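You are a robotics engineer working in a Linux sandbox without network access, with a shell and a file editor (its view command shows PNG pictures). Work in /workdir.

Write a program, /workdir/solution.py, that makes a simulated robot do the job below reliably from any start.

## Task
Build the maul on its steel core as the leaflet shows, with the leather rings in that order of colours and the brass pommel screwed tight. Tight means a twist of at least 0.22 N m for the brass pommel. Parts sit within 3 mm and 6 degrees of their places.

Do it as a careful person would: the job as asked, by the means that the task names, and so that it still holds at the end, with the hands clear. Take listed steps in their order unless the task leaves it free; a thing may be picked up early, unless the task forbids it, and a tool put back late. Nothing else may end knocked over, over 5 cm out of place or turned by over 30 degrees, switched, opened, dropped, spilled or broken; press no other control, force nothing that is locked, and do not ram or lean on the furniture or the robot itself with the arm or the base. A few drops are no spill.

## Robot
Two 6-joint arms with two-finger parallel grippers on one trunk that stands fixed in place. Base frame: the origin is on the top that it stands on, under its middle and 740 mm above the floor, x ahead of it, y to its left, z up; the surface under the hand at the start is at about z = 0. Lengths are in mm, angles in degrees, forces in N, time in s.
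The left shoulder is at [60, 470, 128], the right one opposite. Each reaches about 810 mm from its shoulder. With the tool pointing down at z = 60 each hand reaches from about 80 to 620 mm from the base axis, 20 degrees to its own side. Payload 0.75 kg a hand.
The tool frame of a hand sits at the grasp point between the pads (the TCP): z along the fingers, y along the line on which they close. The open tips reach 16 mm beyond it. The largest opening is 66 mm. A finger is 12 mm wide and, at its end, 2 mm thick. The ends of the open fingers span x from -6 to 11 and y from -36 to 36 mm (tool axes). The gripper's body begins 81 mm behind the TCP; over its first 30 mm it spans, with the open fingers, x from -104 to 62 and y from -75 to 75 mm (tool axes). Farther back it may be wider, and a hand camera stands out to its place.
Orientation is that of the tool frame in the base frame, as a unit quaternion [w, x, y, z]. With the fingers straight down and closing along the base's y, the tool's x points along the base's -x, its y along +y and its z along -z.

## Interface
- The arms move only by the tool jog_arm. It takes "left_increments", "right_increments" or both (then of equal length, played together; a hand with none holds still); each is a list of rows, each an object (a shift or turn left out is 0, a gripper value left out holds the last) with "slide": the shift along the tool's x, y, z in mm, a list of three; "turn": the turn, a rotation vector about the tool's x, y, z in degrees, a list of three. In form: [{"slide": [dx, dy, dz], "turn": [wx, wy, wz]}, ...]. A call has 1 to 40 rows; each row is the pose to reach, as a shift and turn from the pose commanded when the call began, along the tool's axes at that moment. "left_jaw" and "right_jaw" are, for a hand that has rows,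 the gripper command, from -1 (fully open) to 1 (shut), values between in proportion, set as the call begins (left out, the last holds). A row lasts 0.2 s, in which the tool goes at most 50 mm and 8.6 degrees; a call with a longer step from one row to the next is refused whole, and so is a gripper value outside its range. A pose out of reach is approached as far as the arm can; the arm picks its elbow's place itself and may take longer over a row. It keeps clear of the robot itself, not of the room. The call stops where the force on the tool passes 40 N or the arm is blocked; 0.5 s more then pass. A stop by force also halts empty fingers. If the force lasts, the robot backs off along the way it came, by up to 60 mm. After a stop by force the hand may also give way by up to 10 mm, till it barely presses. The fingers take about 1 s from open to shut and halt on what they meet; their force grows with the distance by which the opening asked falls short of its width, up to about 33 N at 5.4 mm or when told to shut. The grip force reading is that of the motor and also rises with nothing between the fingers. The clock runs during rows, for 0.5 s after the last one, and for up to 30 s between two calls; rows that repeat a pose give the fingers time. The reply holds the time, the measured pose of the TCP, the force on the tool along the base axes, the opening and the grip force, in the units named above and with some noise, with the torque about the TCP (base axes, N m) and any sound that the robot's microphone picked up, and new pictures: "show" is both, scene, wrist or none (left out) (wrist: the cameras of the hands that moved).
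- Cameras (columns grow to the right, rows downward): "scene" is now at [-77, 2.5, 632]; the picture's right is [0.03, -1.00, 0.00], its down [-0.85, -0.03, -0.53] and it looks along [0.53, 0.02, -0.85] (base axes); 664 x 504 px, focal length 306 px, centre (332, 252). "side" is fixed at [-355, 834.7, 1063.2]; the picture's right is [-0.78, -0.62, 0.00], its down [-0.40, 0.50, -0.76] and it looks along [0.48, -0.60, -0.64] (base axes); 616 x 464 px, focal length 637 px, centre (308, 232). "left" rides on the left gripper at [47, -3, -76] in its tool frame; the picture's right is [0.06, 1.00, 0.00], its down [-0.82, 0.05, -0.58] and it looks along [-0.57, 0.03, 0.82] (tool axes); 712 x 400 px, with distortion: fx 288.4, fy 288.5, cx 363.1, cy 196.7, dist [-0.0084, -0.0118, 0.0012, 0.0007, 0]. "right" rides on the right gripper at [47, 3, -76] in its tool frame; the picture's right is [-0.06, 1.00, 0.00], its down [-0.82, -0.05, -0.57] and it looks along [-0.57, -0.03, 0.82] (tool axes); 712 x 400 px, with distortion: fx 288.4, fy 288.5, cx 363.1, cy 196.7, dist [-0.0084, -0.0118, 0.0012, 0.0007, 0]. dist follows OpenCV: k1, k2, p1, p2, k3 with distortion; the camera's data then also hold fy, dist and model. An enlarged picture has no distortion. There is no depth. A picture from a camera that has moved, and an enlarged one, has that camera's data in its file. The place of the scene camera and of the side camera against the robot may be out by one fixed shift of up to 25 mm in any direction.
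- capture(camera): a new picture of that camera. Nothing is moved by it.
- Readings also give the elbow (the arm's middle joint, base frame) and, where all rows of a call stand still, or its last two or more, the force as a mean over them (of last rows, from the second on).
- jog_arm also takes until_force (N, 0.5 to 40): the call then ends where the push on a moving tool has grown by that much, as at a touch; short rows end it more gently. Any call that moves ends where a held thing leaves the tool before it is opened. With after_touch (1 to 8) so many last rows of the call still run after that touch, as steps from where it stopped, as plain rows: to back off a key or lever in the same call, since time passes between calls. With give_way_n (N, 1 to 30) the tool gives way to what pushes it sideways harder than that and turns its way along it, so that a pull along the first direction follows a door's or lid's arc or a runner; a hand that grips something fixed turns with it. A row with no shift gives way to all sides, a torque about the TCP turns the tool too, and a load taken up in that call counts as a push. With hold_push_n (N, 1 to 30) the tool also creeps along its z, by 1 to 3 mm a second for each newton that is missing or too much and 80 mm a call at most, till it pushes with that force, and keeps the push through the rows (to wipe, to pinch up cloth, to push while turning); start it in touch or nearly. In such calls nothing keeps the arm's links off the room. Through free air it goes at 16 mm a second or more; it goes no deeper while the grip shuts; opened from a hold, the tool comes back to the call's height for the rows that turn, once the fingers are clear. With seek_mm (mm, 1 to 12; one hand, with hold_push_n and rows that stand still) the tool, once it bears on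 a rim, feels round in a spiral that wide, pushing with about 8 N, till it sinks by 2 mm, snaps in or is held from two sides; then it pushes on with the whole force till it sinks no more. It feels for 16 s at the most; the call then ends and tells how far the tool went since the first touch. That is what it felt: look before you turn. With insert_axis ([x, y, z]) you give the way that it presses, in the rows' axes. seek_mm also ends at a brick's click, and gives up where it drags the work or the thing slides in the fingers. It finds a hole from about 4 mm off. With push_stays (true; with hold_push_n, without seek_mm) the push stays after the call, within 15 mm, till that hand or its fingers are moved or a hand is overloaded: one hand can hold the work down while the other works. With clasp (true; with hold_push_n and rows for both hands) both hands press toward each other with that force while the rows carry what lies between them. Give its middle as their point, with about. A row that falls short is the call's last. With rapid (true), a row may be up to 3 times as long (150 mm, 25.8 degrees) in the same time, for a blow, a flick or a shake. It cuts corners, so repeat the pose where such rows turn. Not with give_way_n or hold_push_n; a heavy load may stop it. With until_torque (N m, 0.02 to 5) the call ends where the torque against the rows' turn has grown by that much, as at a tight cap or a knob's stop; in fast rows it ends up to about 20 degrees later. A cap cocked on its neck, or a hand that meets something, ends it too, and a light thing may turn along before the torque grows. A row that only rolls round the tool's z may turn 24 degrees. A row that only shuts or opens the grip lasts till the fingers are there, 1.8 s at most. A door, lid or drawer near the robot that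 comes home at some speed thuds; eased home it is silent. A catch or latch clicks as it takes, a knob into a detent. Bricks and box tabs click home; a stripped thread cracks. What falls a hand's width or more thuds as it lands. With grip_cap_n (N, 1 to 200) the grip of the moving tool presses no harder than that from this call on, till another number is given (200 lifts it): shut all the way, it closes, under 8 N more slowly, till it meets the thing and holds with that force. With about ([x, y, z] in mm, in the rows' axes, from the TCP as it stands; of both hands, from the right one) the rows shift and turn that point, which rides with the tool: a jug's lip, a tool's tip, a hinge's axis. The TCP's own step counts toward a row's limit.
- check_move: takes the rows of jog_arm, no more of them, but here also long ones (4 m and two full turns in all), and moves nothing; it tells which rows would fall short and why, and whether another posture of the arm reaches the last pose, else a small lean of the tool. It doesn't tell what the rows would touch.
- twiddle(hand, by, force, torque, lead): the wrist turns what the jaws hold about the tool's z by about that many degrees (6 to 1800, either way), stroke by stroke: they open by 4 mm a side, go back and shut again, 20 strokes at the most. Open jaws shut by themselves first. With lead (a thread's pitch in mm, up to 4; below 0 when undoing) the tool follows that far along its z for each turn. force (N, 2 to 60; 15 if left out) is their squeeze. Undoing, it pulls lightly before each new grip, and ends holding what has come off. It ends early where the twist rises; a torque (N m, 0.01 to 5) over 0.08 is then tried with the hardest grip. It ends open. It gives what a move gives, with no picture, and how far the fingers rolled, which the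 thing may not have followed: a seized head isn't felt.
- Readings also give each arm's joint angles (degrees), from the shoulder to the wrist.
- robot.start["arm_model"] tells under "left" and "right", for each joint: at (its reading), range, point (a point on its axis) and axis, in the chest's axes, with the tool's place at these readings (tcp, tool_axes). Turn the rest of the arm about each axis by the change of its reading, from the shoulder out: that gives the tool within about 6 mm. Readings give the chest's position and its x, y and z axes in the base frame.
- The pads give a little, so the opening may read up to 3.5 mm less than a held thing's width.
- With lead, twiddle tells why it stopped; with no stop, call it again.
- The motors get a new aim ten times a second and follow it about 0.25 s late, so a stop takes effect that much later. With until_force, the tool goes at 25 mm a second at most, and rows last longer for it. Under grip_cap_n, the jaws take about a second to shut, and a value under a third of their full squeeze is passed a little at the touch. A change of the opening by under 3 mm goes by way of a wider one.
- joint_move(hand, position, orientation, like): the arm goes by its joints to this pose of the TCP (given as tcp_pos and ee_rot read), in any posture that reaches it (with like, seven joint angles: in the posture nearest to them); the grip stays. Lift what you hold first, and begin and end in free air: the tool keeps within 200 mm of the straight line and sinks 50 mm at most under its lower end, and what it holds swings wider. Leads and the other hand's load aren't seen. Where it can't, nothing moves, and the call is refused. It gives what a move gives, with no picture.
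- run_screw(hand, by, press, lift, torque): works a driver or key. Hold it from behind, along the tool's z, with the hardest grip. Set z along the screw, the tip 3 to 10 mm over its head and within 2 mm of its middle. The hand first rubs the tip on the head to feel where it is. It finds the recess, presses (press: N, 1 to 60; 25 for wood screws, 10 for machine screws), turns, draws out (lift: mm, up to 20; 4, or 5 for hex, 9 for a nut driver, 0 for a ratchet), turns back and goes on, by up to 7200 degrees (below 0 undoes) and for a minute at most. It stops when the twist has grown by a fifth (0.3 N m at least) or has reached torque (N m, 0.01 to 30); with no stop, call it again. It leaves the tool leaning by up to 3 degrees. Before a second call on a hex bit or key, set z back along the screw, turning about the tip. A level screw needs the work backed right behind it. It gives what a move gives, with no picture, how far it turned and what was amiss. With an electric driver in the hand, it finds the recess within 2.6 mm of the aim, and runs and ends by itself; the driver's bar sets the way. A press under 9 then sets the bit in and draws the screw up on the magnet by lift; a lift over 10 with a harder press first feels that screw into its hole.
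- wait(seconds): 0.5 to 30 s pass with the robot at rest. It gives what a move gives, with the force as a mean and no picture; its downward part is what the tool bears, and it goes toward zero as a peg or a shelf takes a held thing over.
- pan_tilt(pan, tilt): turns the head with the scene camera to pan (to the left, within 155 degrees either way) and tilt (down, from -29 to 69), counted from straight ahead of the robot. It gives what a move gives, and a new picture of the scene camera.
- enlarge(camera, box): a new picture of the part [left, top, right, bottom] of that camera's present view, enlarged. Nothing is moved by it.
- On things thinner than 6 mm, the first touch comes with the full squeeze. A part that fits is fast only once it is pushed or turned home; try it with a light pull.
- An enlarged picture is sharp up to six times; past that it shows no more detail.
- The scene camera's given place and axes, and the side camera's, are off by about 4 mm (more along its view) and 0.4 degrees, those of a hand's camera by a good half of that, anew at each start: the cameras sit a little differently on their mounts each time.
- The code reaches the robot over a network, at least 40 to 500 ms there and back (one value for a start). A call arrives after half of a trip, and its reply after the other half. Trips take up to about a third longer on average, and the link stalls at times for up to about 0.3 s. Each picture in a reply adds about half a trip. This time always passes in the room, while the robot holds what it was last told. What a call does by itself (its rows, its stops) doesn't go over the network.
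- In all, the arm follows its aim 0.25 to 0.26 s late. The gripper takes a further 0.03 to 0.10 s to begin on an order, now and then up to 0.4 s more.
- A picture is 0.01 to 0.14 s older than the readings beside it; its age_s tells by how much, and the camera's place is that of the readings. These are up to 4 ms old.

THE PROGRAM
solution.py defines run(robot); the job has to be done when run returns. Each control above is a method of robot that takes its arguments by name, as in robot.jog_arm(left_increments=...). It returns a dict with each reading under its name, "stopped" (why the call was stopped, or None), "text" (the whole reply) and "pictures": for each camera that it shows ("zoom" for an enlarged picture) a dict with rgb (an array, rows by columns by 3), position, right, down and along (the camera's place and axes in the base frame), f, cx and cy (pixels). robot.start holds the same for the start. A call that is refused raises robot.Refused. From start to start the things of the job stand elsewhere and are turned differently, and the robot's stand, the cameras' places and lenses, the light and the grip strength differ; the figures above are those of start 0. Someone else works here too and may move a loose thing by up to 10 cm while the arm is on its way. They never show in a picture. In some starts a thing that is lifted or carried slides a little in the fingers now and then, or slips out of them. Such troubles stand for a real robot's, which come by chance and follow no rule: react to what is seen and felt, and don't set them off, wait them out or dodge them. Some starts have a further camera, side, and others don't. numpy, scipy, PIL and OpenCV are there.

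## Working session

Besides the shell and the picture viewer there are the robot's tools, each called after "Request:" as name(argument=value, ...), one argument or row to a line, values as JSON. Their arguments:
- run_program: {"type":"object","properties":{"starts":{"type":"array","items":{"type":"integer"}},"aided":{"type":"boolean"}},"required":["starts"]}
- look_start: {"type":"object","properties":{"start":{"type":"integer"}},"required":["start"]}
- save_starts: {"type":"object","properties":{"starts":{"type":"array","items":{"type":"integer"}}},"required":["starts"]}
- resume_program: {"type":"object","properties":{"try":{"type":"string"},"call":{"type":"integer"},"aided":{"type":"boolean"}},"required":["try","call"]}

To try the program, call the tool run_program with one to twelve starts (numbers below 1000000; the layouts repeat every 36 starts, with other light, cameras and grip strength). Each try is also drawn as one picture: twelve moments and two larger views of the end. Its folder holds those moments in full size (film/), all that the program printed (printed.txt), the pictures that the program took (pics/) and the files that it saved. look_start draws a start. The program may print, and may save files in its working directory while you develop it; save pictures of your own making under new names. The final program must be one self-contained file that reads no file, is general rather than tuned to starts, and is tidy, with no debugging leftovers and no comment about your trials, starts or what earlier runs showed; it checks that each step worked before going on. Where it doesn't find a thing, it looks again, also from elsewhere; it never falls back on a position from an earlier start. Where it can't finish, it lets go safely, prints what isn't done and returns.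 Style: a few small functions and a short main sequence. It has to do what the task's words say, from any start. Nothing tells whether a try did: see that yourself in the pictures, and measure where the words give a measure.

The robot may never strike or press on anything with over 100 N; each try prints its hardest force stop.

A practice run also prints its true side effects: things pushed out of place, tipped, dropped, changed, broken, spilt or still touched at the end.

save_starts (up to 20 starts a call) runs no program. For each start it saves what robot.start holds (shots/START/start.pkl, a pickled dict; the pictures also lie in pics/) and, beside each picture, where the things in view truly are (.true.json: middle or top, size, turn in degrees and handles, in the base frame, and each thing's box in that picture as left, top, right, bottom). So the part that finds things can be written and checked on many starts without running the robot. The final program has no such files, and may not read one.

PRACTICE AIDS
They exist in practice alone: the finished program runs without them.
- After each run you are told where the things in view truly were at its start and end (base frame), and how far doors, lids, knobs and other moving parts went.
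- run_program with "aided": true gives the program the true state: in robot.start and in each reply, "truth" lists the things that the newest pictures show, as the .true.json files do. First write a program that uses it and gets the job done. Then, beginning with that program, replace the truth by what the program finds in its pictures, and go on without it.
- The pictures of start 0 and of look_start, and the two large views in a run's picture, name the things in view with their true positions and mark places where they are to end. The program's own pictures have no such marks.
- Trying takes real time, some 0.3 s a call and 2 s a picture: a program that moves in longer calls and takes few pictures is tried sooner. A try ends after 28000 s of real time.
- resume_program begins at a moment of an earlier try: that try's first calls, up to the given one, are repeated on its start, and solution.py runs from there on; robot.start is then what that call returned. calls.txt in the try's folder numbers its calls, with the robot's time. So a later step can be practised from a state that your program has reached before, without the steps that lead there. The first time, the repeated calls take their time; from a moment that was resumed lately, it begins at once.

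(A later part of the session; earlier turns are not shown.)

```bash
cd /workdir && cat src/42_hand.py src/90_main.py; cat dev/logw.py
```

```text
JOINT_RANGE = np.array([(-150, -60, 30, -140, 12, -165), (150, 65, 168, 140, 120, 165)])
FRICTION = np.array([(-0.13, -1.15, -0.75, -0.2, -0.45, -0.2),  # by how much a joint trails its aim, either way
                     (0.13, 0.8, 0.2, 0.2, 0.05, 0.2)])
DROOP = np.array([0, 0.2, 0, 0, 2.3, 0])
OPEN, PAD = 66, np.array([2.5, 0, 4])


def hand_hull(opening):
    """Points on the skin of a hand, in its tool axes."""
    parts = [grid((-24, 0, 24), np.linspace(-77, 77, 9), (-80, -108)),
             grid((-35, 0, 35), (-35, 0, 35), (-130, -160, -190, -220)),
             grid((44, 64), (-11, 11), (-94, -80)), grid([55], (-11, 11), [-71])]
    parts += [grid([x], (-22, 0, 22), [z]) for x, z in
              ((-36, -84), (-42, -112), (-60, -112), (-78, -102), (-97, -90), (-112, -118), (-75, -140))]
    for back in (0, 8, 16, 28, 41, 56, 71, 86):
        wide, outer = min(6 + 0.31 * back, 28), opening / 2 + min(3 + 0.35 * back, 26)
        inner = opening / 2 + 0.1 * back
        parts.append(grid(PAD[0] + np.array([-wide, 0, wide]), (-outer, -inner, inner, outer), [16 - back]))
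    return np.vstack(parts)


def camera_pose(picture):
    pose = np.eye(4)
    pose[:3] = np.transpose([picture[key] for key in ("right", "down", "along", "position")])
    return pose


class Rig:
    """The robot and its newest readings."""

    def __init__(self, robot):
        self.robot, self.readings = robot, dict(robot.start)

    def call(self, control, **arguments):
        reply = getattr(self.robot, control)(**arguments)
        self.readings.update(reply)
        return reply

    def close_up(self, camera, pose, fix, point, radius):
        """An enlarged view of all within radius of the point. fix takes the camera's given pose to its true one."""
        lens = self.robot.start["pictures"][camera]
        size = np.array(lens["rgb"].shape[1::-1])
        local = carry(inv(fix @ pose), point)[0]
        half = size / 2 * np.clip(2 * radius * lens["f"] / abs(local[2]) / size[1], 1 / 6, 1)
        middle = np.clip((lens["cx"], lens["cy"]) + lens["f"] * local[:2] / local[2], half, size - half)
        zoom = self.call("enlarge", camera=camera, box=np.r_[middle - half, middle + half].tolist())["pictures"]["zoom"]
        return View(zoom["rgb"], fix @ camera_pose(zoom), zoom["f"], (zoom["cx"], zoom["cy"]))


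class Head:
    """The scene camera. fix takes its given pose to its true one."""

    def __init__(self, rig):
        self.rig, self.fix = rig, np.eye(4)
        self.given = self.pan = None

    def turn(self, pan):
        if pan != self.pan:
            self.pan, self.given = pan, camera_pose(self.rig.call("pan_tilt", pan=pan, tilt=54)["pictures"]["scene"])

    def look(self, point, radius):
        return self.rig.close_up("scene", self.given, self.fix, point, radius)


class Hand:
    """One arm. Its joints truly stand off their readings by a sag, which it learns from what it sees."""

    def __init__(self, rig, side):
        self.rig, self.side, self.sign = rig, side, 1 if side == "left" else -1
        self.shoulder = np.add(rig.readings["chest position"], rig.readings["arm_model"][side]["point"][1])
        self.lens = inv(self.read_pose()) @ camera_pose(rig.readings["pictures"][side])
        self.lens_fix, self.sags, self.friction = np.eye(4), [], FRICTION
        self.opening, self.load, self.source, self.stopped = OPEN, None, None, None
        self.aim_afresh()
        if np.allclose(self.aim[:3, :3], np.diag([-1, 1, -1]), atol=0.03):
            self.aim[:3, :3] = np.diag([-1, 1, -1])

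    def aim_afresh(self):
        self.aim, self.plan = self.read_pose(), self.joints(self.read_pose())
        self.lead = np.zeros(6)

    def pin_aim(self):
        """Tells the arm its aim outright, since rows count from it and a row that fell short has moved it."""
        with suppress(self.rig.robot.Refused):
            self.rig.call("joint_move", hand=self.side, position=at(self.aim).tolist(),
                          orientation=np.roll(Rotation.from_matrix(self.aim[:3, :3]).as_quat(), 1).tolist(),
                          like=self.reading("joint angles").tolist())

    def reading(self, name):
        return np.array(self.rig.readings[f"{self.side}_{name}"])

    def read_pose(self):
        joints = np.delete(self.reading("joint angles"), 2) * (-self.sign, 1, 1, -self.sign, 1, -self.sign)
        pose = arm_pose(self.shoulder, joints)
        return nudge(pose, self.reading("tcp_pos") - at(pose))

    def sag(self, joints):
        """The sag in this posture, from the nearest postures in which it was learnt."""
        if not self.sags:
            return DROOP
        postures, sags = np.moveaxis(self.sags, 1, 0)
        return np.average(sags, axis=0, weights=(9 + ((postures - joints) ** 2).sum(axis=1)) ** -2.0)

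    def true_joints(self, read):
        return read + self.sag(read + self.sag(read))

    def joints(self, pose=None):
        return self.true_joints(self.joints(self.read_pose())) if pose is None else arm_joints(self.shoulder, pose)

    def pose(self, joints=None):
        return arm_pose(self.shoulder, self.joints() if joints is None else joints)

    def planned(self):
        return self.pose(self.true_joints(self.plan))

    def held(self):
        return replace(self.load, pose=self.pose() @ self.load.pose)

    def look(self, point, radius):
        read = self.read_pose()
        return self.rig.close_up(self.side, read @ self.lens, self.pose() @ self.lens_fix @ inv(read), point, radius)

    def learn_sag(self, seen, true, tilt_doubt=0.5):
        """Corrects the sag so that the thing that the hand has seen comes to lie at its true pose."""
        joints, relative = self.joints(), inv(self.pose()) @ seen.pose
        spread, noise = np.diag([1, 1, 1, 2, 2, 2]), np.diag([0.01] * 3 + [tilt_doubt ** 2] * 3)
        noise[3:, 3:] += 4 * seen.doubt[3:, 3:]
        for _ in range(2):
            poses = self.pose(joints + np.vstack([np.zeros(6), 0.1 * np.eye(6)])) @ relative
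            misses = np.c_[at(true) - at(poses), np.degrees(np.cross(axis_of(poses), axis_of(true)))]
            rates = 10 * (misses[0] - misses[1:]).T
            joints = joints + spread @ rates.T @ np.linalg.solve(rates @ spread @ rates.T + noise, misses[0])
            noise[3:, 3:] *= 100
        self.sags = [entry for entry in self.sags if norm(entry[0] - joints) > 18]
        self.sags.append((joints, joints - self.joints(self.read_pose())))

    def jog(self, steps, opening, options):
        """Sends these steps as rows. Tells whether they were run to the end."""
        if opening is not None:
            self.opening, options = opening, {**options, f"{self.side}_jaw": float(1 - 2 * opening / OPEN)}
        rows = [{"slide": at(step).tolist(), "turn": turn_of(step).tolist()} for step in steps]
        reply = self.rig.call("jog_arm", **{f"{self.side}_increments": rows}, **options)
        self.aim, self.stopped = self.aim @ steps[-1], reply["stopped"]
        if self.stopped or "out of reach" in reply["text"]:
            self.aim_afresh()
            if "now the measured one" not in reply["text"]:
                self.pin_aim()
        if self.load and self.reading("gripper_width") < 6:
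            lost, self.load = self.load, None
            raise Setback(f"the {lost.shape.name} slipped out of the fingers")
        return not self.stopped

    def grip(self, opening):
        """Opens or shuts the fingers where the hand is. Returns the width between them."""
        self.load = None
        self.jog([np.eye(4)], opening, {})
        return float(self.reading("gripper_width"))

    def play(self, path, opening=None, ahead=6, **options):
        """Runs through these joint angles, each joint aimed ahead by its friction. Tells whether it got through."""
        aims = [self.aim]
        for joints in np.clip(path, *JOINT_RANGE):
            joints = joints - self.sag(joints)
            self.lead, self.plan = np.clip(self.lead + ahead * (joints - self.plan), *self.friction), joints
            step = inv(aims[-1]) @ self.pose(joints + self.lead)
            count = int(max(norm(at(step)) / 49, norm(turn_of(step)) / 8.3)) + 1
            aims += [aims[-1] @ frame(at(step) * k / count, turn_of(step) * k / count) for k in range(1, count + 1)]
        return all(self.jog(inv(self.aim) @ aims[k:k + 40], opening, options) for k in range(1, len(aims), 40))

    def slide(self, goal, step=12, **options):
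        start = self.planned()
        count = int(max(norm(at(goal) - at(start)), 5 * norm(turn_of(goal @ inv(start)))) / step) + 1
        return self.play(self.joints(between(start, goal, np.arange(1, count + 1) / count)), **options)

    def shove(self, shift, step=8):
        """Shifts the aim without turning it at all, which is the most exact way to make a short move."""
        count = int(norm(shift) / step) + 1
        aims = nudge(self.aim, np.outer(np.arange(1, count + 3).clip(max=count) / count, shift))
        self.plan = self.joints(aims[-1]) - self.lead
        return self.jog(inv(self.aim) @ aims, None, {})

    def take_stock(self, before=None):
        """Plans on from where the joints stand. Their trail since they left the angles before tells their friction."""
        joints = self.joints(self.read_pose())
        pushed = self.lead == self.friction
        self.plan, self.lead = joints, np.clip(self.plan + self.lead - joints, -4, 4)
        ways, width = np.array([[-1], [1]]), FRICTION[1] - FRICTION[0]
        edges = self.friction
        if before is not None:
            moved = ways * (joints - before) > 0.04
            edges = np.where(pushed, self.lead + 0.05 * ways * width * ~moved, edges)
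            edges = np.where(ways * (joints - before) > 0.25, self.lead, edges)
        self.friction = self.lead + ways * np.clip(ways * (edges - self.lead), 0, width)

    def settle(self, goal, within, shares=(0.5, 0.7), point=PAD):
        """Closes in on the goal in ever shorter steps, till this point of the tool is within so many mm of its place."""
        for share in (*shares, 1, 1, 1, 0):
            miss = (carry(goal, point) - carry(self.pose(), point))[0]
            if norm(miss / within) < 1 or not share:
                return norm(miss / within) < 3
            before = self.joints(self.read_pose())
            if not (self.slide(nudge(goal, (share - 1) * miss), 8) if norm(miss) > 15 else self.shove(share * miss)):
                return False
            self.take_stock(before)

    def hull(self):
        if self.load is None:
            return hand_hull(max(self.opening, 40))
        return np.vstack([hand_hull(2 * self.load.shape.radius), carry(self.load.pose, self.load.shape.corners)])

    def clearance(self, joints, hull, obstacles):
        """How far the hand and forearm stay from all obstacles; below 0 also where a joint is out of range."""
        poses = self.pose(joints)
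        elbow = frame(self.shoulder) @ spin("z", joints[..., 0]) @ spin("y", joints[..., 1] + ELBOW_KINK)
        elbow, wrist = carry(elbow, UPPER_ARM * UP[None]), carry(poses, -WRIST_TO_TCP * UP[None])
        points = np.concatenate([carry(poses, hull), wrist + np.linspace(0, 1, 12)[:, None] * (elbow - wrist)], -2)
        margins = np.r_[np.clip(0.08 * (16 - hull[:, 2]), 0, 12), [45] * 12]
        gaps = points[..., 2]
        for thing in obstacles:
            gaps = np.minimum(gaps, thing.shape.distance((points - at(thing.pose)) @ thing.pose[:3, :3]))
        in_range = ((joints > JOINT_RANGE[0]) & (joints < JOINT_RANGE[1])).all(axis=-1)
        return np.where(in_range, (gaps - margins).min(axis=-1), -99)

    def by_joints(self, start, end):
        poses = self.pose(np.linspace(start, end, 6))
        steps = inv(poses[:-1]) @ poses[1:]
        count = int(5 * max(norm(at(steps), axis=1).max() / 18, norm(turn_of(steps), axis=1).max() / 3.6)) + 1
        return np.linspace(start, end, count + 1)[1:]

    def route(self, goal, obstacles):
        """Joint angles that lead to the goal by the shortest detour that keeps clear of the obstacles."""
        start, end, hull = self.true_joints(self.plan), self.joints(goal), self.hull()
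        rng = np.random.default_rng(0)
        shares = rng.uniform((0, 0.5), (0.5, 1), (250, 2))[..., None]
        detours = rng.normal((0, -8, -4, 0, 4, 0), (10, 15, 15, 8, 15, 8), (250, 6)) * np.linspace(0, 2, 250)[:, None]
        choice = (-12, None)
        for vias in start + shares * (end - start) + detours[:, None]:
            if self.clearance(np.linspace(*vias, 5), hull, obstacles).min() < 0:
                continue
            path = np.vstack([self.by_joints(*ends) for ends in itertools.pairwise([start, *vias, end])])
            gaps = self.clearance(np.clip(path, *JOINT_RANGE + [[0.1], [-0.1]]), hull, obstacles)
            rise = 3 * np.arange(len(path))
            spare = (gaps - np.minimum(25, np.minimum(gaps[0] + rise, gaps[-1] + rise[::-1]))).min()
            choice = max(choice, (spare, path), key=lambda entry: entry[0])
            if spare > -2:
                break
        if choice[1] is None:
            raise Setback(f"the {self.side} hand finds no clear way")
        return choice[1]

    def travel(self, goal, obstacles, opening=None):
        """Goes to the goal round the obstacles, and once more slowly if it is stopped."""
        for pace in (2, 1):
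            if abs(self.joints(goal) - self.joints()).max() < 3 and opening in (None, self.opening):
                return
            path, self.friction = self.route(goal, obstacles), (self.friction + FRICTION) / 2
            if self.play([path[0], *path[pace:-2:pace], *path[-2:], path[-1]], opening):
                return self.take_stock()
        raise Setback(f"the {self.side} hand is held up")


# --------------------------------------------------------------------- main

def attempt(action, bench):
    """Runs the action. Tells whether it went without a setback."""
    try:
        action(bench)
        return True
    except Setback as setback:
        print(f"Setback: {setback}.")
        return False


def add_part(bench):
    """Threads the next part. If it lies so that the hand could not lead it down the core, it is first stood up."""
    hand = pick(bench, next_part(bench))
    if at(lowest_hold(bench, hand) @ mouth_of(hand.load))[2] < bench.top + 50:
        thread(bench, hand)
    else:
        hand.source = standing_place(bench, hand)


def clear_hands(bench):
    if not any(attempt(stand_back, bench) for _ in range(3)):
        raise Setback("the hands cannot get clear")


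def build(bench):
    for shape in STEPS:
        for _ in range(5):
            attempt(add_part, bench)
            clear_hands(bench)
            if bench.check_stack():
                break
        else:
            raise Setback(f"the {shape.name} of step {bench.step + 2} and all after it are not on the core")
    for _ in range(2):
        tight = attempt(screw_down, bench)
        clear_hands(bench)
        if tight:
            return
    raise Setback("the pommel is not screwed tight")


def run(robot):
    try:
        build(get_set(robot))
        print("The maul is built.")
    except (Setback, robot.Refused) as setback:
        print(f"Not done: {setback}.")


# ---- development logging
import re, pickle, time, sys, traceback
np.set_printoptions(precision=1, suppress=True, linewidth=220)
G = {'t': 0, 'n': 0, 'truth': [], 'pic': 0, 'cam': ''}
NAMES = {'head': 'maul head', 'leather ring': 'leather grip ring'}
def log(*a):
    with open('log.txt', 'a') as f: print(f"{G['n']:4d} {G['t']:6.1f}", *a, file=f)
def save(view, things, text):
    im = view.rgb.copy()
    for t, col in zip(things, itertools.cycle([(255, 0, 255), (0, 255, 255), (255, 255, 0)])):
        for u, v in view.outline(t, 40)[1]:
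            if 0 <= u < im.shape[1] - 1 and 0 <= v < im.shape[0] - 1: cv2.circle(im, (int(u * 16), int(v * 16)), 14, col, -1, cv2.LINE_AA, 4)
    G['pic'] += 1; text = f"{G['pic']} {text}"
    cv2.putText(im, text, (3, 22), 0, .8, (0, 0, 0), 4); cv2.putText(im, text, (3, 22), 0, .8, (255, 255, 0), 2)
    cv2.imwrite(f"d{G['pic']:03d}.jpg", im[..., ::-1])
def core():
    c = [t for t in G['truth'] if t['name'] == 'maul core']
    return f"core tilt {c[0].get('tilt')}" if c else ''
def _call(self, control, _f=Rig.call, **k):
    if control == 'joint_move': log('   PIN')
    try: r = _f(self, control, **k)
    except self.robot.Refused as e: log('   REFUSED', e); raise
    G['n'] += 1; G['t'] = r.get('t', G['t'])
    if control == 'enlarge': G['truth'] = r.get('truth') or []; G['cam'] = k['camera']
    if r.get('stopped'): log('   STOP', r['stopped'][:150], [s for s in ('left', 'right') if s + '_increments' in k])
    for l in r.get('text', '').splitlines():
        if control != 'enlarge' and not re.match(r'(t|left_[\w ]+|right_[\w ]+|chest \w+|head pan, tilt|\w+ joints allow.*|stops so far):|stopped', l): log('   TEXT', l[:200])
    return r
Rig.call = _call
def find(view, thing, reach, tilt_doubt, _f=find):
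    t0 = time.process_time(); s = _f(view, thing, reach, tilt_doubt); name = getattr(thing.shape, 'name', 'tip')
    who = sys._getframe(1).f_code.co_name + '<' + sys._getframe(2).f_code.co_name
    tr = [t for t in G['truth'] if t['name'] == NAMES.get(name, name) and 'centre' in t]; e = ''
    if tr:
        t = min(tr, key=lambda t: norm(at(s.pose) - t['centre'])); e = f"true {np.array(t['centre'])} tilt {t.get('tilt')}"
    save(view, [s], f"{G['cam']} {name} {s.score:.2f}")
    if KEEP: pickle.dump((cv2.imencode('.png', view.rgb)[1], view.pose, view.focal, view.centre, name, thing.pose, s.pose, reach, tilt_doubt, who, G['truth'], len(G['b'].stack) if 'b' in G else 0), open(f"v{G['pic']:03d}.pkl", 'wb'))
    log(f"     d{G['pic']:03d} {who} {G['cam']} {name} {s.score:.2f} exp {at(thing.pose)} off {at(s.pose) - at(thing.pose)} {tilt_between(s.pose, thing.pose):.1f}", e, core(), f'{time.process_time() - t0:.1f}s')
    return s
def wrap(owner, name, after):
    f = owner[name] if isinstance(owner, dict) else getattr(owner, name)
    def g(*a, **k):
        try: r = f(*a, **k)
        except Setback as e: log('  SETBACK in', name, e); raise
        m = after(r, *a, **k)
        if m: log(' ', name, *m)
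        return r
    owner.__setitem__(name, g) if isinstance(owner, dict) else setattr(owner, name, g)
def _survey(r, b, cam, margin):
    G['b'] = b
    return (getattr(cam, 'side', 'head'), margin, b.tip, len(b.finds), {s: (at(p.pose).round().astype(int).tolist(), round(np.degrees(np.arccos(axis_of(p.pose)[2]))), round(float(b.merit({p.shape: p}, s)), 1)) for s, p in b.loose().items()})
wrap(Bench, 'survey', _survey)
wrap(Bench, 'check_stack', lambda r, b: (r, len(b.stack), core()))
wrap(Hand, 'learn_sag', lambda r, h, *a: (h.side, h.sags[-1][0].round(), h.sags[-1][1]))
wrap(Hand, 'grip', lambda r, h, o: (h.side, o, r))
wrap(Hand, 'settle', lambda r, h, goal, within, shares=0, point=PAD: (h.side, r, (carry(goal, point) - carry(h.pose(), point))[0], f'{tilt_between(goal, h.pose()):.1f}'))
def _travel(r, h, goal, *a):
    e = at(h.pose()) - at(goal); t = norm(turn_of(h.pose() @ inv(goal)))
    return (norm(e) > 10 or t > 2) and ('OFF', h.side, e, round(t, 1))
wrap(Hand, 'travel', _travel)
g = globals()
wrap(g, 'find_fingers', lambda r, h: (h.side, r, at(h.lens_fix)))
wrap(g, 'get_set', lambda b, r: (b.tip, at(b.leaflet.pose)))
wrap(g, 'plan_grasp', lambda r, b, p: ('=====', len(b.stack), p.shape.name, r[0].side, r[0].joints(r[1]).round(), 'lean', round(np.degrees(np.arccos(abs(axis_of(r[1]) @ axis_of(p.pose)))))))
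wrap(g, 'check_load', lambda r, h: (at(mouth_of(h.load)), axis_of(mouth_of(h.load)) * 57.3))
wrap(g, 'sight_over_core', lambda r, b, h: (at(mouth_of(h.load)), axis_of(mouth_of(h.load)) * 57.3, 'now', at(h.held().pose)))
wrap(g, 'sight_pommel', lambda r, b, h, gap: (round(gap, 1), '->', round(r[1], 1)))
wrap(g, 'enter', lambda r, b, h: (r, at(h.pose() @ mouth_of(h.load)) - b.tip, h.reading('wrist_force')))
wrap(g, 'thread', lambda r, b, h: (at(h.pose() @ mouth_of(h.load)) - (*b.tip[:2], b.top), h.reading('wrist_force')))
wrap(g, 'swivel_to', lambda r, b, h, gap, end, pace=0, **k: k and (r, end, h.reading('ft_torque').round(2).tolist(), h.reading('wrist_force')))
for n in ('next_part', 'pick', 'stand_back', 'screw_down', 'standing_place'): wrap(g, n, lambda *a: ('ok',))
def run(robot, _f=run):
    t0 = time.time()
    try: _f(robot)
    except Exception: log(traceback.format_exc()); print('CRASH')
    log('END real', round(time.time() - t0), 'cpu', round(time.process_time()))
KEEP = True
```

```bash
cd /workdir && cat src/50_find.py
```

```text
# ----------------------------------------------------------------- finding

STEPS = [HEAD, GUARD] + 6 * [RING] + [FERRULE, POMMEL]
DRAWN_AT = [(-80, 208), (0, 226), (80, 226), (160, 226), (-160, 139), (-80, 139), (0, 137), (80, 137), (160, 142), (-160, 53)]
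PRINT_CURVE = (-1.6, -1.3, -0.95, -0.6, 0), (-1.42, -0.74, -0.3, -0.1, 0.05)  # from printed tones to real ones
HUES = np.array([(1, 0, 0.12), (-1, 1, 0.12), (0, -1, 0.12)])  # from tones to redness, yellowness and lightness
WOOD = np.array([0.13, 0.24, -0.01])
ATTITUDES = [spin("z", turn) @ spin("y", tilt) for tilt in range(0, 181, 15)
             for turn in np.linspace(0, 360, int(23.9 * np.sin(np.radians(tilt))) + 1, endpoint=False)]


def height_of(step):
    """The height of the stack before that step."""
    return SEAT + sum(2 * shape.half for shape in STEPS[:step])


def find(view, thing, reach, tilt_doubt):
    """The thing in this view, within reach of where it is expected and tilted by about tilt_doubt at most."""
    across = view.pose[:3, 0], np.cross(view.pose[:3, 0], axis_of(thing.pose))
    depths = np.linspace(-1, 1, 7) * (0.4 * reach + 0.03 * view.depth(at(thing.pose)))
    tilts = grid(*2 * [(-tilt_doubt, 0, tilt_doubt) if tilt_doubt > 1 else (0,)]) @ across
    guesses = [guess for pose in nudge(thing.pose, turn=tilts) for guess in at_depths(view, replace(thing, pose=pose), depths)]
    found = [fit(view, match, 20, tilt_doubt) for match in search(view, guesses, reach, 0.5)[:16]]
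    return max(found, key=lambda seen: seen.score - 0.02 * (tilt_between(seen.pose, thing.pose) / tilt_doubt) ** 2)


def find_sheet(head, shape, poses, radius):
    """The board or the leaflet, near any of the poses. The head turns about until it shows."""
    for pan in (0, 35, -35):
        head.turn(pan)
        view = head.look(carry(head.given, 500 * UP)[0], 600)
        matches = search(view, [Thing(shape, pose) for pose in poses], 40, 5)[:8]
        rough = best(fit(view, match, 30, (0.5, 0.5, 10), 5) for match in matches)
        view = head.look(carry(rough.pose, shape.box.mean(axis=0) * (1, 1, 0))[0], radius)
        matches = search(view, at_depths(view, rough, range(-20, 21, 5)), 10, 1.5)[:4]
        sheet = best(fit(view, match, 30, (0.5, 0.5, 10), 5) for match in matches)
        if sheet.score > 0.6:
            return sheet, view
    raise Setback(f"the {shape.name} is not to be seen")


def find_board(head):
    """The board. Its level top and the foot of the head's own pole tell where the scene camera truly is."""
    poses = [frame((x, y, BOARD_TOP), turn * UP) for x, y, turn in grid(range(210, 491, 40), range(-240, 241, 60), range(-12, 13, 4))]
    board, _ = find_sheet(head, BOARD, poses, 330)
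    head.fix = frame((*at(board.pose)[:2], BOARD_TOP), swing(axis_of(board.pose), UP)) @ frame(-at(board.pose))
    foot = column((1.4, 0), 50.8, 30)
    view = head.look(at(foot.pose), 100)
    seen = best(fit(view, match, (20, 20, 3), 0.1, 4) for match in search(view, at_depths(view, foot, range(-20, 21, 5)), 35, 1))
    if seen.score < 0.3:
        raise Setback("the scene camera does not show the foot of its pole")
    seen, = at_depths(view, seen, [at(seen.pose)[2] - at(foot.pose)[2]])
    head.fix = frame((at(foot.pose) - at(seen.pose)) * (1, 1, 0)) @ head.fix
    return replace(board, pose=head.fix @ board.pose)


def tones(pixels):
    return np.log(pixels + 12.0)


def mid_tone(pixels):
    return tones(np.median(pixels.reshape(-1, 3), axis=0))


def read_leaflet(head):
    """The leaflet, and the colour in which it draws the part of each step."""
    poses = [frame((x, y, 6), (turn - 90) * UP) @ spin("x", 60)
             for x, y, turn in grid(range(360, 681, 40), range(-660, 661, 60), range(-15, 16, 5))]
    leaflet, view = find_sheet(head, LEAFLET, poses, 230)
    patch = grid(np.r_[-9:-4, 5:10], range(-2, 3), [0])
    inks, paper = (np.array([mid_tone(view.colours(carry(leaflet.pose, patch + (x - aside, y, 0)))) for x, y in DRAWN_AT])
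                   for aside in (0, 26))
    return leaflet, np.interp(inks - paper, *PRINT_CURVE) @ HUES


def at_rest(view, part, board):
    """The part, moved along the line of sight until it rests on the board or on the mat."""
    up = axis_of(part.pose)[2]
    lowest = at(part.pose)[2] + (part.shape.profile @ (-norm(axis_of(part.pose)[:2]), up)).min()
    low, high = at_depths(view, part, (np.array([0, BOARD_TOP]) - lowest) / unit(at(part.pose) - at(view.pose))[2])
    margin = 25 if 0.17 < abs(up) < 0.985 else -3
    return high if (abs(at(inv(board.pose) @ high.pose)) < BOARD.box[1] - margin)[:2].all() else low


def evidence(view, part, board):
    """How much speaks for the part: the length of edge that it explains, less for an unlikely way to lie."""
    up, beside = axis_of(part.pose)[2], (abs(at(inv(board.pose) @ part.pose)) - BOARD.box[1])[:2].max()
    unlikely = (0.17 < abs(up) < 0.985 and abs(beside - 8) > 20) + (up < 0.6 and part.shape is not HEAD)
    return (part.score - 0.2 - 0.07 * unlikely) * len(view.outline(part, 32)[0]) * part.shape.radius / 5


def match_shape(view, spot, shape, chart):
    """The best match of the shape at the spot, however it may lie."""
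    board = chart.board
    guesses = [at_rest(view, Thing(shape, frame(spot) @ attitude), board)
               for attitude in ATTITUDES if attitude[2, 2] > -0.1 or not shape.either_way]
    matches = search(view, guesses, max(shape.radius, shape.half), shape.radius / 14)[:30]
    matches.sort(key=lambda part: -evidence(view, replace(part, score=part.score + 0.1), board) * chart.filling(part))
    found = [at_rest(view, fit(view, at_rest(view, match, board), 3, 20, shape.radius / 2), board) for match in matches[:8]]
    for part in found:
        part.evidence = evidence(view, part, board) * chart.filling(part)
    part = max(found, key=lambda part: part.evidence)
    if axis_of(part.pose)[2] > 0.99:
        part = at_rest(view, replace(part, pose=frame(at(part.pose))), board)
    return replace(part, colour=mid_tone(view.rgb[view.covered([part])]) @ HUES - chart.white)


class Chart(View):
    """A view turned square to the board, 2 mm a pixel. odd tells how unlike wood or mat each pixel is."""

    def __init__(self, view, board, margin, hiding):
        self.board, self.corner = board, board.pose @ frame(BOARD.box[1] + (margin, margin, 0)) @ spin("z", -90) @ spin("x", 180)
        rows, columns = BOARD.box[1, :2] + margin
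        places = self.place(np.dstack(np.meshgrid(range(columns), range(rows))))
        eye = carry(inv(self.corner), at(view.pose))[0]
        super().__init__(cv2.GaussianBlur(view.colours(places), (0, 0), 0.6), self.corner @ frame(eye), -eye[2] / 2, eye[:2] / 2)
        self.shown = (sample(np.ones(view.rgb.shape[:2]), view.pixels(places))[..., 0] > 0.99) & ~self.covered(hiding, 3)
        colours, wood = tones(self.rgb) @ HUES, (slice(margin // 2, -margin // 2),) * 2
        self.white = np.median(colours[wood][self.shown[wood]], axis=0) - WOOD
        stripes = np.median(np.where(self.shown[..., None], colours, self.white + WOOD)[wood], axis=1, keepdims=True)
        rest = colours[wood] - stripes
        rest -= median_filter(rest * (norm(rest, axis=-1, keepdims=True) < 0.22), (1, 45, 1))
        odd = colours[..., 0] - np.percentile(colours[self.shown, 0], 20)
        odd[wood] = 2.5 * norm(rest, axis=-1)
        self.odd = cv2.morphologyEx(np.clip(odd - 0.08, 0, 0.4) * self.shown, cv2.MORPH_OPEN, np.ones((4, 4)))

    def place(self, pixels):
        return carry(self.corner, np.insert(2 * pixels + 1.0, 2, 0, axis=-1))

    def filling(self, part):
        """From 0 to 1, how well odd pixels fill the part."""
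        inside = self.covered([part])
        return np.sqrt(np.minimum(8 * self.odd[inside], 1).sum() / (1 + np.where(self.shown, 1, 0.3)[inside].sum()))


class Bench:
    """What is known of the robot, of the loose parts and of the stack on the core."""

    def __init__(self, head, hands):
        self.head, self.hands = head, hands
        self.board = find_board(head)
        self.leaflet, self.colours = read_leaflet(head)
        self.finds, self.step = [], 0

    @property
    def tip(self):
        return np.r_[at(self.board.pose)[:2], TIP_HEIGHT]

    @property
    def top(self):
        return height_of(self.step)

    @property
    def stack(self):
        return [self.stacked(step) for step in range(self.step)]

    def stacked(self, step):
        return Thing(STEPS[step], frame((*self.tip[:2], height_of(step) + STEPS[step].half)))

    def other(self, hand):
        return self.hands[hand is self.hands[0]]

    def upright(self):
        return [column(self.tip, 5, TIP_HEIGHT), *self.stack]

    def fixtures(self, hands):
        columns = [(self.tip, 43, SEAT), ((-10, 0), 65, 200)]
        columns += [(hand.shoulder, *size) for hand in self.hands for size in ((108, 15), (65, 170))]
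        return [*(column(*sizes) for sizes in columns), *self.upright(),
                *(Thing(box, hand.pose()) for hand in hands for box in HAND_BOXES)]

    def obstacles(self, hand):
        return [self.board, self.leaflet, *self.fixtures([self.other(hand)]), *self.loose().values()]

    def merit(self, find, step):
        """Above 0 where the find may be the part for that step."""
        part, wanted = find[STEPS[step]], self.colours[step]
        return np.log(max(part.evidence, 1) / 14) - 4 * norm(part.colour - wanted) / (1 + 1.5 * norm(wanted[:2]))

    def loose(self):
        """The parts found so far, by their steps. A find holds the best match of each shape at one spot."""
        steps = range(self.step, len(STEPS))
        merits = np.array([self.merit(find, step) for step in steps for find in self.finds]).reshape(len(steps), len(self.finds))
        pairs = zip(*linear_sum_assignment(merits.clip(0), maximize=True))
        return {steps[i]: self.finds[k][STEPS[steps[i]]] for i, k in pairs if merits[i, k] > 0}

    def forget(self, part):
        self.finds = [find for find in self.finds if part not in find.values()]

    def follow_board(self, view):
        seen = fit(view, search(view, [self.board], 25, 2)[0], (20, 20, 0.01), (0.01, 0.01, 5))
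        if seen.score > 0.5 and abs(carry(seen.pose, BOARD.corners) - carry(self.board.pose, BOARD.corners)).max() > 3:
            self.board = seen

    def survey(self, camera, margin):
        """Forgets the parts that are gone, and looks closely at all else that lies within margin of the board."""
        view, steps = camera.look(at(self.board.pose), 280 + margin), range(self.step, len(STEPS))
        if camera is self.head:
            self.follow_board(view)
        chart = Chart(view, self.board, margin, [self.leaflet, *self.fixtures(self.hands)])
        for part in self.loose().values():
            inside = chart.covered([part])
            if chart.shown[inside].sum() > 0.7 * inside.sum() and fit(view, part, 2, 2, 3).score < 0.55 * part.score:
                self.forget(part)
        unexplained = chart.odd * ~chart.covered(self.loose().values(), 7)
        for _ in range(25):
            _, strength, _, pixel = cv2.minMaxLoc(cv2.GaussianBlur(unexplained, (0, 0), 5, borderType=cv2.BORDER_CONSTANT))
            if strength < 0.04:
                break
            spot = chart.place(np.array(pixel))[0]
            close = camera.look(spot, 50).without(self.upright())
            find = {shape: match_shape(close, spot, shape, chart) for shape in set(STEPS[self.step:])}
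            step = max(steps, key=lambda step: self.merit(find, step))
            inside = chart.covered([find[STEPS[step]]], 7)
            if self.merit(find, step) > 0 and unexplained[inside].sum() > 0.5 * chart.odd[inside].sum():
                self.finds.append(find)
                unexplained[inside] = 0
            cv2.circle(unexplained, pixel, 11, 0, -1)

    def shows_stacked(self, camera):
        """Whether this camera shows the part of the present step in its place on the core."""
        place = self.stacked(self.step)
        view = camera.look(at(place.pose), place.shape.half + 40)
        seen = as_far_as(view, find(view, place, 10, 1), at(place.pose))
        return seen.score > 0.4 and norm(at(seen.pose) - at(place.pose)) < (10 if place.shape is POMMEL else 5)

    def check_stack(self):
        """Goes on to the next step if the present part sits on the core. Tells whether it does."""
        sits = any(self.shows_stacked(camera) for camera in (self.head, *self.hands))
        self.step += sits
        return sits
```

```bash
cd /workdir && cat src/60_work.py
```

```text
# -------------------------------------------------------------- getting set

FINGERTIP_HEIGHT = {HEAD: 5, GUARD: -5.3, RING: -5, FERRULE: -3.3, POMMEL: -8}  # above the part's middle
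LEAN = 35  # between the fingers and the axis of the part, so that the core passes by the hand


def hold_for(shape, lean):
    """The tool's pose in the axes of the part that it holds."""
    height = FINGERTIP_HEIGHT[shape] + 12 * np.cos(np.radians(lean)) + 6 * np.sin(np.radians(lean))
    return frame(height * UP) @ spin("y", 180 - lean) @ frame(-PAD)


def opening_for(shape):
    return min(OPEN, 2 * shape.radius + 18)


def backed_off(pose, distance):
    return nudge(pose, distance * unit(UP - axis_of(pose)))


def over_core(bench, hand, height, swivel=0):
    """An upright frame on the core's axis, its x pointing away from the hand's shoulder."""
    return frame((*bench.tip[:2], height)) @ spin("z", bearing(bench.tip - hand.shoulder) + swivel)


def rest_pose(bench, hand):
    return frame(bench.tip) @ spin("z", -80 * hand.sign) @ frame((-300, 0, 60)) @ spin("y", 157)


def watch_poses(bench, hand):
    """Two poses from which the hand looks up at the core's tip, the nearer one first."""
    poses = frame(bench.tip) @ spin("z", np.array([-43, -103]) * hand.sign) @ frame((-150, 0, -45)) @ spin("y", 125)
    return sorted(poses, key=lambda pose: norm(at(pose) - at(hand.pose())))


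def find_fingers(hand):
    """Corrects the place of the hand's camera by where it shows the open fingertips. Tells whether it does."""
    view = hand.look(carry(hand.pose(), 12 * UP)[0], 32)
    guesses = at_depths(view, Thing(FINGERS, hand.pose()), range(-8, 9, 2))
    found = best(fit(view, guess, 5, 0.1) for guess in search(view, guesses, 10, 0.6)[:2])
    if found.score > 0.5:
        hand.lens_fix = inv(found.pose) @ hand.pose() @ hand.lens_fix
    return found.score > 0.5


def onto_thread(view, tip):
    """The tip, slid along the core to the end of the only stretch that shows cross stripes."""
    up, heights = axis_of(tip.pose), np.arange(-60, 50, 0.5)
    across = np.outer(np.linspace(-2.5, 2.5, 11), unit(np.cross(up, at(tip.pose) - at(view.pose))))
    strip = cv2.blur(tones(view.colours(at(tip.pose) + np.outer(heights, up)[:, None] + across)), (3, 1))
    change = abs(np.diff(strip.mean(axis=2), axis=0)).mean(axis=1)
    pattern = np.repeat([-0.8, 0, 1, 0, -0.8], [20, 2, 29, 2, 12])
    end = heights[np.correlate(change ** 2 / (change ** 2 + 0.03 ** 2), pattern).argmax() + 50]
    return replace(tip, pose=nudge(tip.pose, end * up))


def find_tip(view, bench, reach):
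    """The core's tip in this view. A short end is found together with the parts below it."""
    end = core_end(min(45, TIP_HEIGHT - bench.top - 2))
    below = [(part.shape, at(part.pose)[2] - TIP_HEIGHT, 1) for part in bench.stack if at(part.pose)[2] > 190]
    tip = find(view, Thing(Pile((end, 0, 3), *below), frame(bench.tip)), reach, 2)
    if below:
        closer = search(view, [replace(tip, shape=Pile((end, 0, 3)))], 1.5, 0.3)[0]
        tip = replace(tip, pose=fit(view, closer, 1, 0.1, 3).pose)
    elif unit(at(view.pose) - bench.tip)[2] < 0.4:
        tip = fit(view, onto_thread(view, tip), 2, 2, 4)
    return as_far_as(view, tip, bench.tip)


def get_set(robot):
    """Clears the view, finds the board and the leaflet, and lets each hand learn its sag round the core."""
    rig = Rig(robot)
    hands = [Hand(rig, "left"), Hand(rig, "right")]
    for hand in hands:
        aside = frame((260, 540 * hand.sign, 290)) @ spin("y", 180)
        lens_known = find_fingers(hand)
        hand.slide(nudge(hand.planned(), 25 * UP))
        hand.travel(aside, [], OPEN)
        if not lens_known:
            find_fingers(hand)
    bench = Bench(Head(rig), hands)
    bench.survey(bench.head, 96)
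    for hand in hands:
        above = over_core(bench, hand, TIP_HEIGHT + 32) @ frame((-15, 0, 0)) @ hold_for(RING, LEAN + 3)
        for pose in (*watch_poses(bench, hand), above, rest_pose(bench, hand)):
            hand.travel(pose, bench.obstacles(hand))
            tip = find_tip(hand.look(bench.tip - 15 * UP, 55), bench, 25)
            if tip.score > 0.4:
                hand.learn_sag(tip, frame(bench.tip))
    return bench


# ------------------------------------------------------------------ picking

def next_part(bench):
    """The part for the next step. A ring is told by its colour, so all that are left are sought first."""
    step = bench.step
    alike = {k for k in range(step, len(STEPS)) if STEPS[k] is STEPS[step]}
    for margin, camera in itertools.product((96, 280), (bench.head, *bench.hands)):
        bench.survey(camera, margin)
        if alike <= set(bench.loose()):
            break
    if step not in bench.loose():
        raise Setback(f"the {STEPS[step].name} is not to be seen")
    return bench.loose()[step]


def plan_grasp(bench, part):
    """The hand and the tool pose that take the part best."""
    shape, options = part.shape, []
    hull = hand_hull(opening_for(shape))
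    for lean, hand, flip in itertools.product((LEAN, 45, 25, 50, 55, 15, 65, 75), bench.hands, (0, 180)[:1 + shape.either_way]):
        if any(option[0] > 4 - abs(lean - LEAN) / 5 for option in options):
            break
        goals = part.pose @ spin("x", flip) @ spin("z", np.arange(0, 360, 10)) @ hold_for(shape, lean)
        goals = goals[axis_of(goals)[:, 2] < -0.4]
        elbow = hand.joints(over_core(bench, hand, TIP_HEIGHT + 45 + shape.half) @ hold_for(shape, lean))[2]
        if not len(goals) or elbow < JOINT_RANGE[0, 2] + 6:
            continue
        joints = hand.joints(np.array([backed_off(goals, distance) for distance in (0, 15, 45)]))
        gaps = hand.clearance(joints, hull, bench.obstacles(hand)).min(axis=0)
        room = hand.clearance(joints, hull[hull[:, 2] < -20], bench.obstacles(hand)).min(axis=0)
        strain = abs(joints[0, :, 3]) / 25 + abs(joints[0, :, 5]) / 60 + np.maximum(25 - joints[0, :, 4], 0) / 3
        strain += np.maximum(70 - joints[0, :, 2], 0) / 4 + max(52 - elbow, 0) / 4
        merit = np.minimum(room, 12) / 3 - strain - abs(lean - LEAN) / 5 + 10 * np.minimum(gaps - 1, 0)
        options.append((merit.max(), hand, goals[merit.argmax()], gaps[merit.argmax()]))
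    _, hand, goal, gap = max(options, key=lambda option: option[0], default=(0, None, None, -99))
    if gap < -5:
        raise Setback(f"no hand can take the {shape.name} where it lies")
    return hand, goal


def sight_part(hand, part, reach):
    """The part as the hand's own camera shows it."""
    view = hand.look(at(part.pose), np.hypot(part.shape.radius, part.shape.half) + reach)
    seen = find(view, part, reach, 5)
    return seen if seen.score > 0.5 else best([seen, find(view, part, reach, 14)])


def pick(bench, part):
    """Takes the part and lifts it. Returns the hand that holds it."""
    hand, goal = plan_grasp(bench, part)
    hand.travel(backed_off(goal, 45), bench.obstacles(hand), opening_for(part.shape))
    bench.forget(part)
    hold = inv(part.pose) @ goal
    for reach, distance in ((20, 20), (8, 0)):
        seen = sight_part(hand, part, reach)
        if seen.score < 0.35:
            raise Setback(f"the {part.shape.name} is not where it was")
        if tilt_between(seen.pose, part.pose) > 5 and axis_of(part.pose)[2] < 0.99:
            part = replace(part, pose=nudge(part.pose, turn=swing(axis_of(part.pose), axis_of(seen.pose))))
        hand.learn_sag(seen, part.pose, 3 if part.shape is POMMEL else 1)
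        hand.settle(backed_off(part.pose @ hold, distance), np.array([1.2, 1.2, 0.8]) + distance / 5)
    hand.source = hand.pose()
    width = hand.grip(0)
    hand.load = replace(part, pose=inv(hand.source) @ part.pose)
    if not -5 < width - 2 * part.shape.radius < 2:
        hand.grip(opening_for(part.shape))
    hand.slide(backed_off(hand.source, 45))
    if hand.load is None:
        raise Setback(f"the fingers did not take the {part.shape.name} squarely")
    check_load(hand)
    return hand


def check_load(hand):
    """Looks how the part lies in the fingers."""
    seen = sight_part(hand, hand.held(), 10)
    if seen.score < 0.3:
        raise Setback(f"the {seen.shape.name} has shifted in the fingers")
    hand.load = replace(seen, pose=inv(hand.pose()) @ seen.pose)


# ---------------------------------------------------------------- threading

def mouth_of(load):
    """The middle of the held part's lower face in the tool's axes, z up its bore, x the way that the fingers lean."""
    z = -axis_of(load.pose) * np.sign(load.pose[2, 2] + load.pose[0, 2])
    x = unit(UP - z[2] * z)
    mouth = frame(at(load.pose) - load.shape.half * z)
    mouth[:3, :3] = np.transpose([x, np.cross(z, x), z])
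    return mouth


def holding_at(bench, hand, height, swivel=0):
    """The tool's pose that holds the part upright on the core's axis, its lower face at that height."""
    return over_core(bench, hand, height, swivel) @ inv(mouth_of(hand.load))


def hover(bench, hand, height, within):
    return hand.settle(holding_at(bench, hand, TIP_HEIGHT + height), (within, within, 2.5), point=at(mouth_of(hand.load)))


def sight_over_core(bench, hand):
    """Corrects the pose of the held part by how the other hand sees it against the core's tip, from two sides."""
    watcher, eyes, rays, normals = bench.other(hand), [], [], []
    for pose in watch_poses(bench, watcher):
        watcher.travel(pose, bench.obstacles(watcher))
        tool, part = hand.pose(), hand.held()
        low, high = bench.tip - 42 * UP, at(part.pose) + (part.shape.half + 20) * UP
        view = watcher.look((low + high) / 2, norm(high - low) / 2)
        tip = find_tip(view, bench, 20)
        seen = find(view, replace(part, pose=nudge(part.pose, at(tip.pose) - bench.tip)), 15, 4)
        if tip.score < 0.3 or seen.score < 0.3:
            raise Setback(f"the {part.shape.name} does not show over the core")
        fix = frame(bench.tip, swing(axis_of(tip.pose), UP)) @ frame(-at(tip.pose))
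        eyes.append(at(fix @ view.pose))
        rays.append(at(fix @ seen.pose) - eyes[-1])
        normals.append(np.cross(rays[-1], axis_of(fix @ seen.pose)))
    axis = np.cross(*normals)
    normals = np.vstack([unit(np.array(normals)), unit(np.cross(normals, rays)) / 10])
    place = np.linalg.lstsq(normals, (normals * np.tile(eyes, (2, 1))).sum(axis=1))[0]
    if norm(place - at(part.pose)) > 20:
        raise Setback(f"the two looks at the {part.shape.name} do not agree")
    hand.load = replace(part, pose=inv(tool) @ frame(place, swing(UP, axis * axis[2])))


def sight_pommel(bench, hand, gap):
    """The ferrule as this hand sees it, and the gap between it and the pommel, which is about as given."""
    ferrule = next(part for part in bench.stack if part.shape is FERRULE)
    rise = FERRULE.half + POMMEL.half
    pommel = Thing(POMMEL, nudge(ferrule.pose, (rise + gap) * UP))
    view = hand.look(bench.tip - 4 * UP, 36)
    below, above = find(view, ferrule, 12, 2), find(view, pommel, 12, 2)
    if min(below.score, above.score) < 0.25:
        raise Setback("the pommel does not show on the core")
    above = as_far_as(view, above, at(below.pose) + (rise + gap) * UP)
    return below, (at(above.pose) - at(below.pose))[2] - rise


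def enter(bench, hand):
    """Sets the held part over the core's tip. Tells whether the tip has gone into the bore."""
    hover(bench, hand, 26, 3)
    sight_over_core(bench, hand)
    if hand.load.shape is not POMMEL:
        hover(bench, hand, 4, 0.6)
        hand.slide(holding_at(bench, hand, TIP_HEIGHT - 15), 4)
        return at(hand.pose() @ mouth_of(hand.load))[2] < TIP_HEIGHT - 9
    hover(bench, hand, 10, 0.7)
    sight_over_core(bench, hand)
    hover(bench, hand, 2.5, 0.35)
    hand.slide(holding_at(bench, hand, TIP_HEIGHT - 9), 2)
    return sight_pommel(bench, bench.other(hand), 8)[1] < 8


def thread(bench, hand):
    """Slides the held part down the core as far as the hand has room, or starts the pommel on its thread."""
    hand.travel(holding_at(bench, hand, TIP_HEIGHT + 45), bench.obstacles(hand))
    for _ in range(6):
        if enter(bench, hand):
            break
        hand.slide(holding_at(bench, hand, TIP_HEIGHT + 42), 6)
    else:
        raise Setback(f"the {hand.load.shape.name} does not go onto the core")
    if hand.load.shape is POMMEL:
        hand.play(within_room(hand, holding_at(bench, hand, TIP_HEIGHT - 7, np.arange(0, -46, -5)), [bench.leaflet]))
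    else:
        hand.settle(lowest_hold(bench, hand), (3, 3, 7), (0.4, 0.6, 0.85))


def lowest_hold(bench, hand):
    """The tool's pose when it has slid its part as far down the core as it can."""
    heights = np.linspace(TIP_HEIGHT - 15, max(bench.top + 2, 45), 80)
    poses = np.array([holding_at(bench, hand, height) for height in heights])
    return hand.pose(within_room(hand, poses, bench.obstacles(hand))[-1])


def within_room(hand, poses, obstacles):
    """The joint angles for these poses, for as long as the body of the hand keeps clear of the obstacles."""
    joints, hull = hand.joints(poses), hand.hull()
    free = hand.clearance(joints[1:], hull[hull[:, 2] < -70], obstacles) > 3
    return joints[:1 + np.cumprod(free).sum()]


def standing_place(bench, hand):
    """The tool's pose that stands its part upright on a free spot of the board."""
    choices, hull, obstacles = grid((-60, 0, 60), range(-250, 251, 25), range(0, 360, 30)), hand.hull(), bench.obstacles(hand)
    spots = bench.board.pose @ frame(choices * (1, 1, 0), choices * UP)
    poses = spots @ inv(mouth_of(hand.load))
    joints = hand.joints(np.array([poses, backed_off(poses, 45)]))
    free = [thing.shape.distance(at(inv(thing.pose) @ spots)) - 50 for thing in obstacles if thing is not bench.board]
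    room = np.min([*free, *hand.clearance(joints, hull[hull[:, 2] < -70], obstacles), joints[0, :, 4]], axis=0)
    return poses[np.argmax(np.minimum(room, 20) - norm(at(poses) - at(hand.pose()), axis=1) / 15 - abs(joints[0, :, 3]) / 10)]


def stand_back(bench):
    """Lets go of a part on the core, puts any other back, and takes both hands out of the view."""
    for hand in sorted(bench.hands, key=lambda hand: norm((at(hand.pose()) - bench.tip)[:2])):
        beside, opening = norm((at(hand.pose()) - bench.tip)[:2]), opening_for(hand.load.shape if hand.load else POMMEL)
        if hand.load and (beside > 25 or at(hand.pose() @ mouth_of(hand.load))[2] > TIP_HEIGHT):
            hand.travel(backed_off(hand.source, 45), bench.obstacles(hand))
            hand.settle(nudge(hand.source, 2 * UP), 2)
            hand.grip(opening)
            hand.slide(backed_off(hand.source, 45))
        elif beside < 25:
            hand.grip(opening)
            hand.slide(nudge(hand.planned(), 40 * UP - 70 * unit(axis_of(hand.pose()) * (1, 1, 0))))
        hand.travel(rest_pose(bench, hand), bench.obstacles(hand), OPEN)


# ----------------------------------------------------------------- screwing

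PITCH, TIGHT = 1.25, 0.3  # mm a turn, N m


def round_pommel(bench, hand, gap, swivel):
    return over_core(bench, hand, height_of(9) + gap + 8, swivel) @ spin("y", 130) @ frame((-PAD[0], 0, 0))


def swivel_to(bench, hand, gap, end, pace=7.5, **options):
    """Swings the hand round the core's axis. Tells whether it got to the end."""
    start = (bearing(axis_of(hand.planned())) - bearing(bench.tip - hand.shoulder) + 180) % 360 - 180
    swivels = np.linspace(start, end, int(abs(end - start) / pace) + 2)[1:]
    return hand.play(hand.joints(round_pommel(bench, hand, gap, swivels)), **options)


def stroke(bench, hand, gap, sweep, pace):
    """Takes the pommel, turns it clockwise and lets go. Tells whether it was too tight for the whole sweep."""
    swivel_to(bench, hand, gap, sweep / 2)
    hand.take_stock()
    hand.settle(round_pommel(bench, hand, gap, sweep / 2), 2.5, ())
    if abs(hand.grip(0) - 2 * POMMEL.radius) > 5:
        raise Setback("the fingers missed the pommel")
    swivel_to(bench, hand, gap - 1.5, -sweep / 2, pace, until_torque=TIGHT)
    tight = "torque" in (hand.stopped or "")
    hand.grip(opening_for(POMMEL))
    return tight


def screw_down(bench):
    """Runs the pommel down in long strokes and tightens it in short ones."""
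    hand, gap = min(bench.hands, key=lambda hand: norm(bench.tip - hand.shoulder)), 6
    start = round_pommel(bench, hand, gap, 0)
    hand.travel(backed_off(start, 55), bench.obstacles(hand), opening_for(POMMEL))
    for swivel in (None, 0, -55, 55):
        if swivel is not None:
            swivel_to(bench, hand, gap, swivel) if swivel else hand.settle(start, 3)
        ferrule, gap = sight_pommel(bench, hand, gap)
        hand.learn_sag(ferrule, bench.stack[-2].pose, 1)
    for _ in range(12):
        count = min(5, int((gap - 0.2) / (PITCH / 3)))
        if count < 1 or any(stroke(bench, hand, gap - k * PITCH / 3, 120, 7.5) for k in range(count)):
            break
        gap = sight_pommel(bench, hand, gap - count * PITCH / 3)[1]
    for _ in range(20):
        if stroke(bench, hand, 0, 40, 3) and sight_pommel(bench, hand, 0)[1] < 0.8:
            return
    raise Setback("the pommel does not come tight")
```

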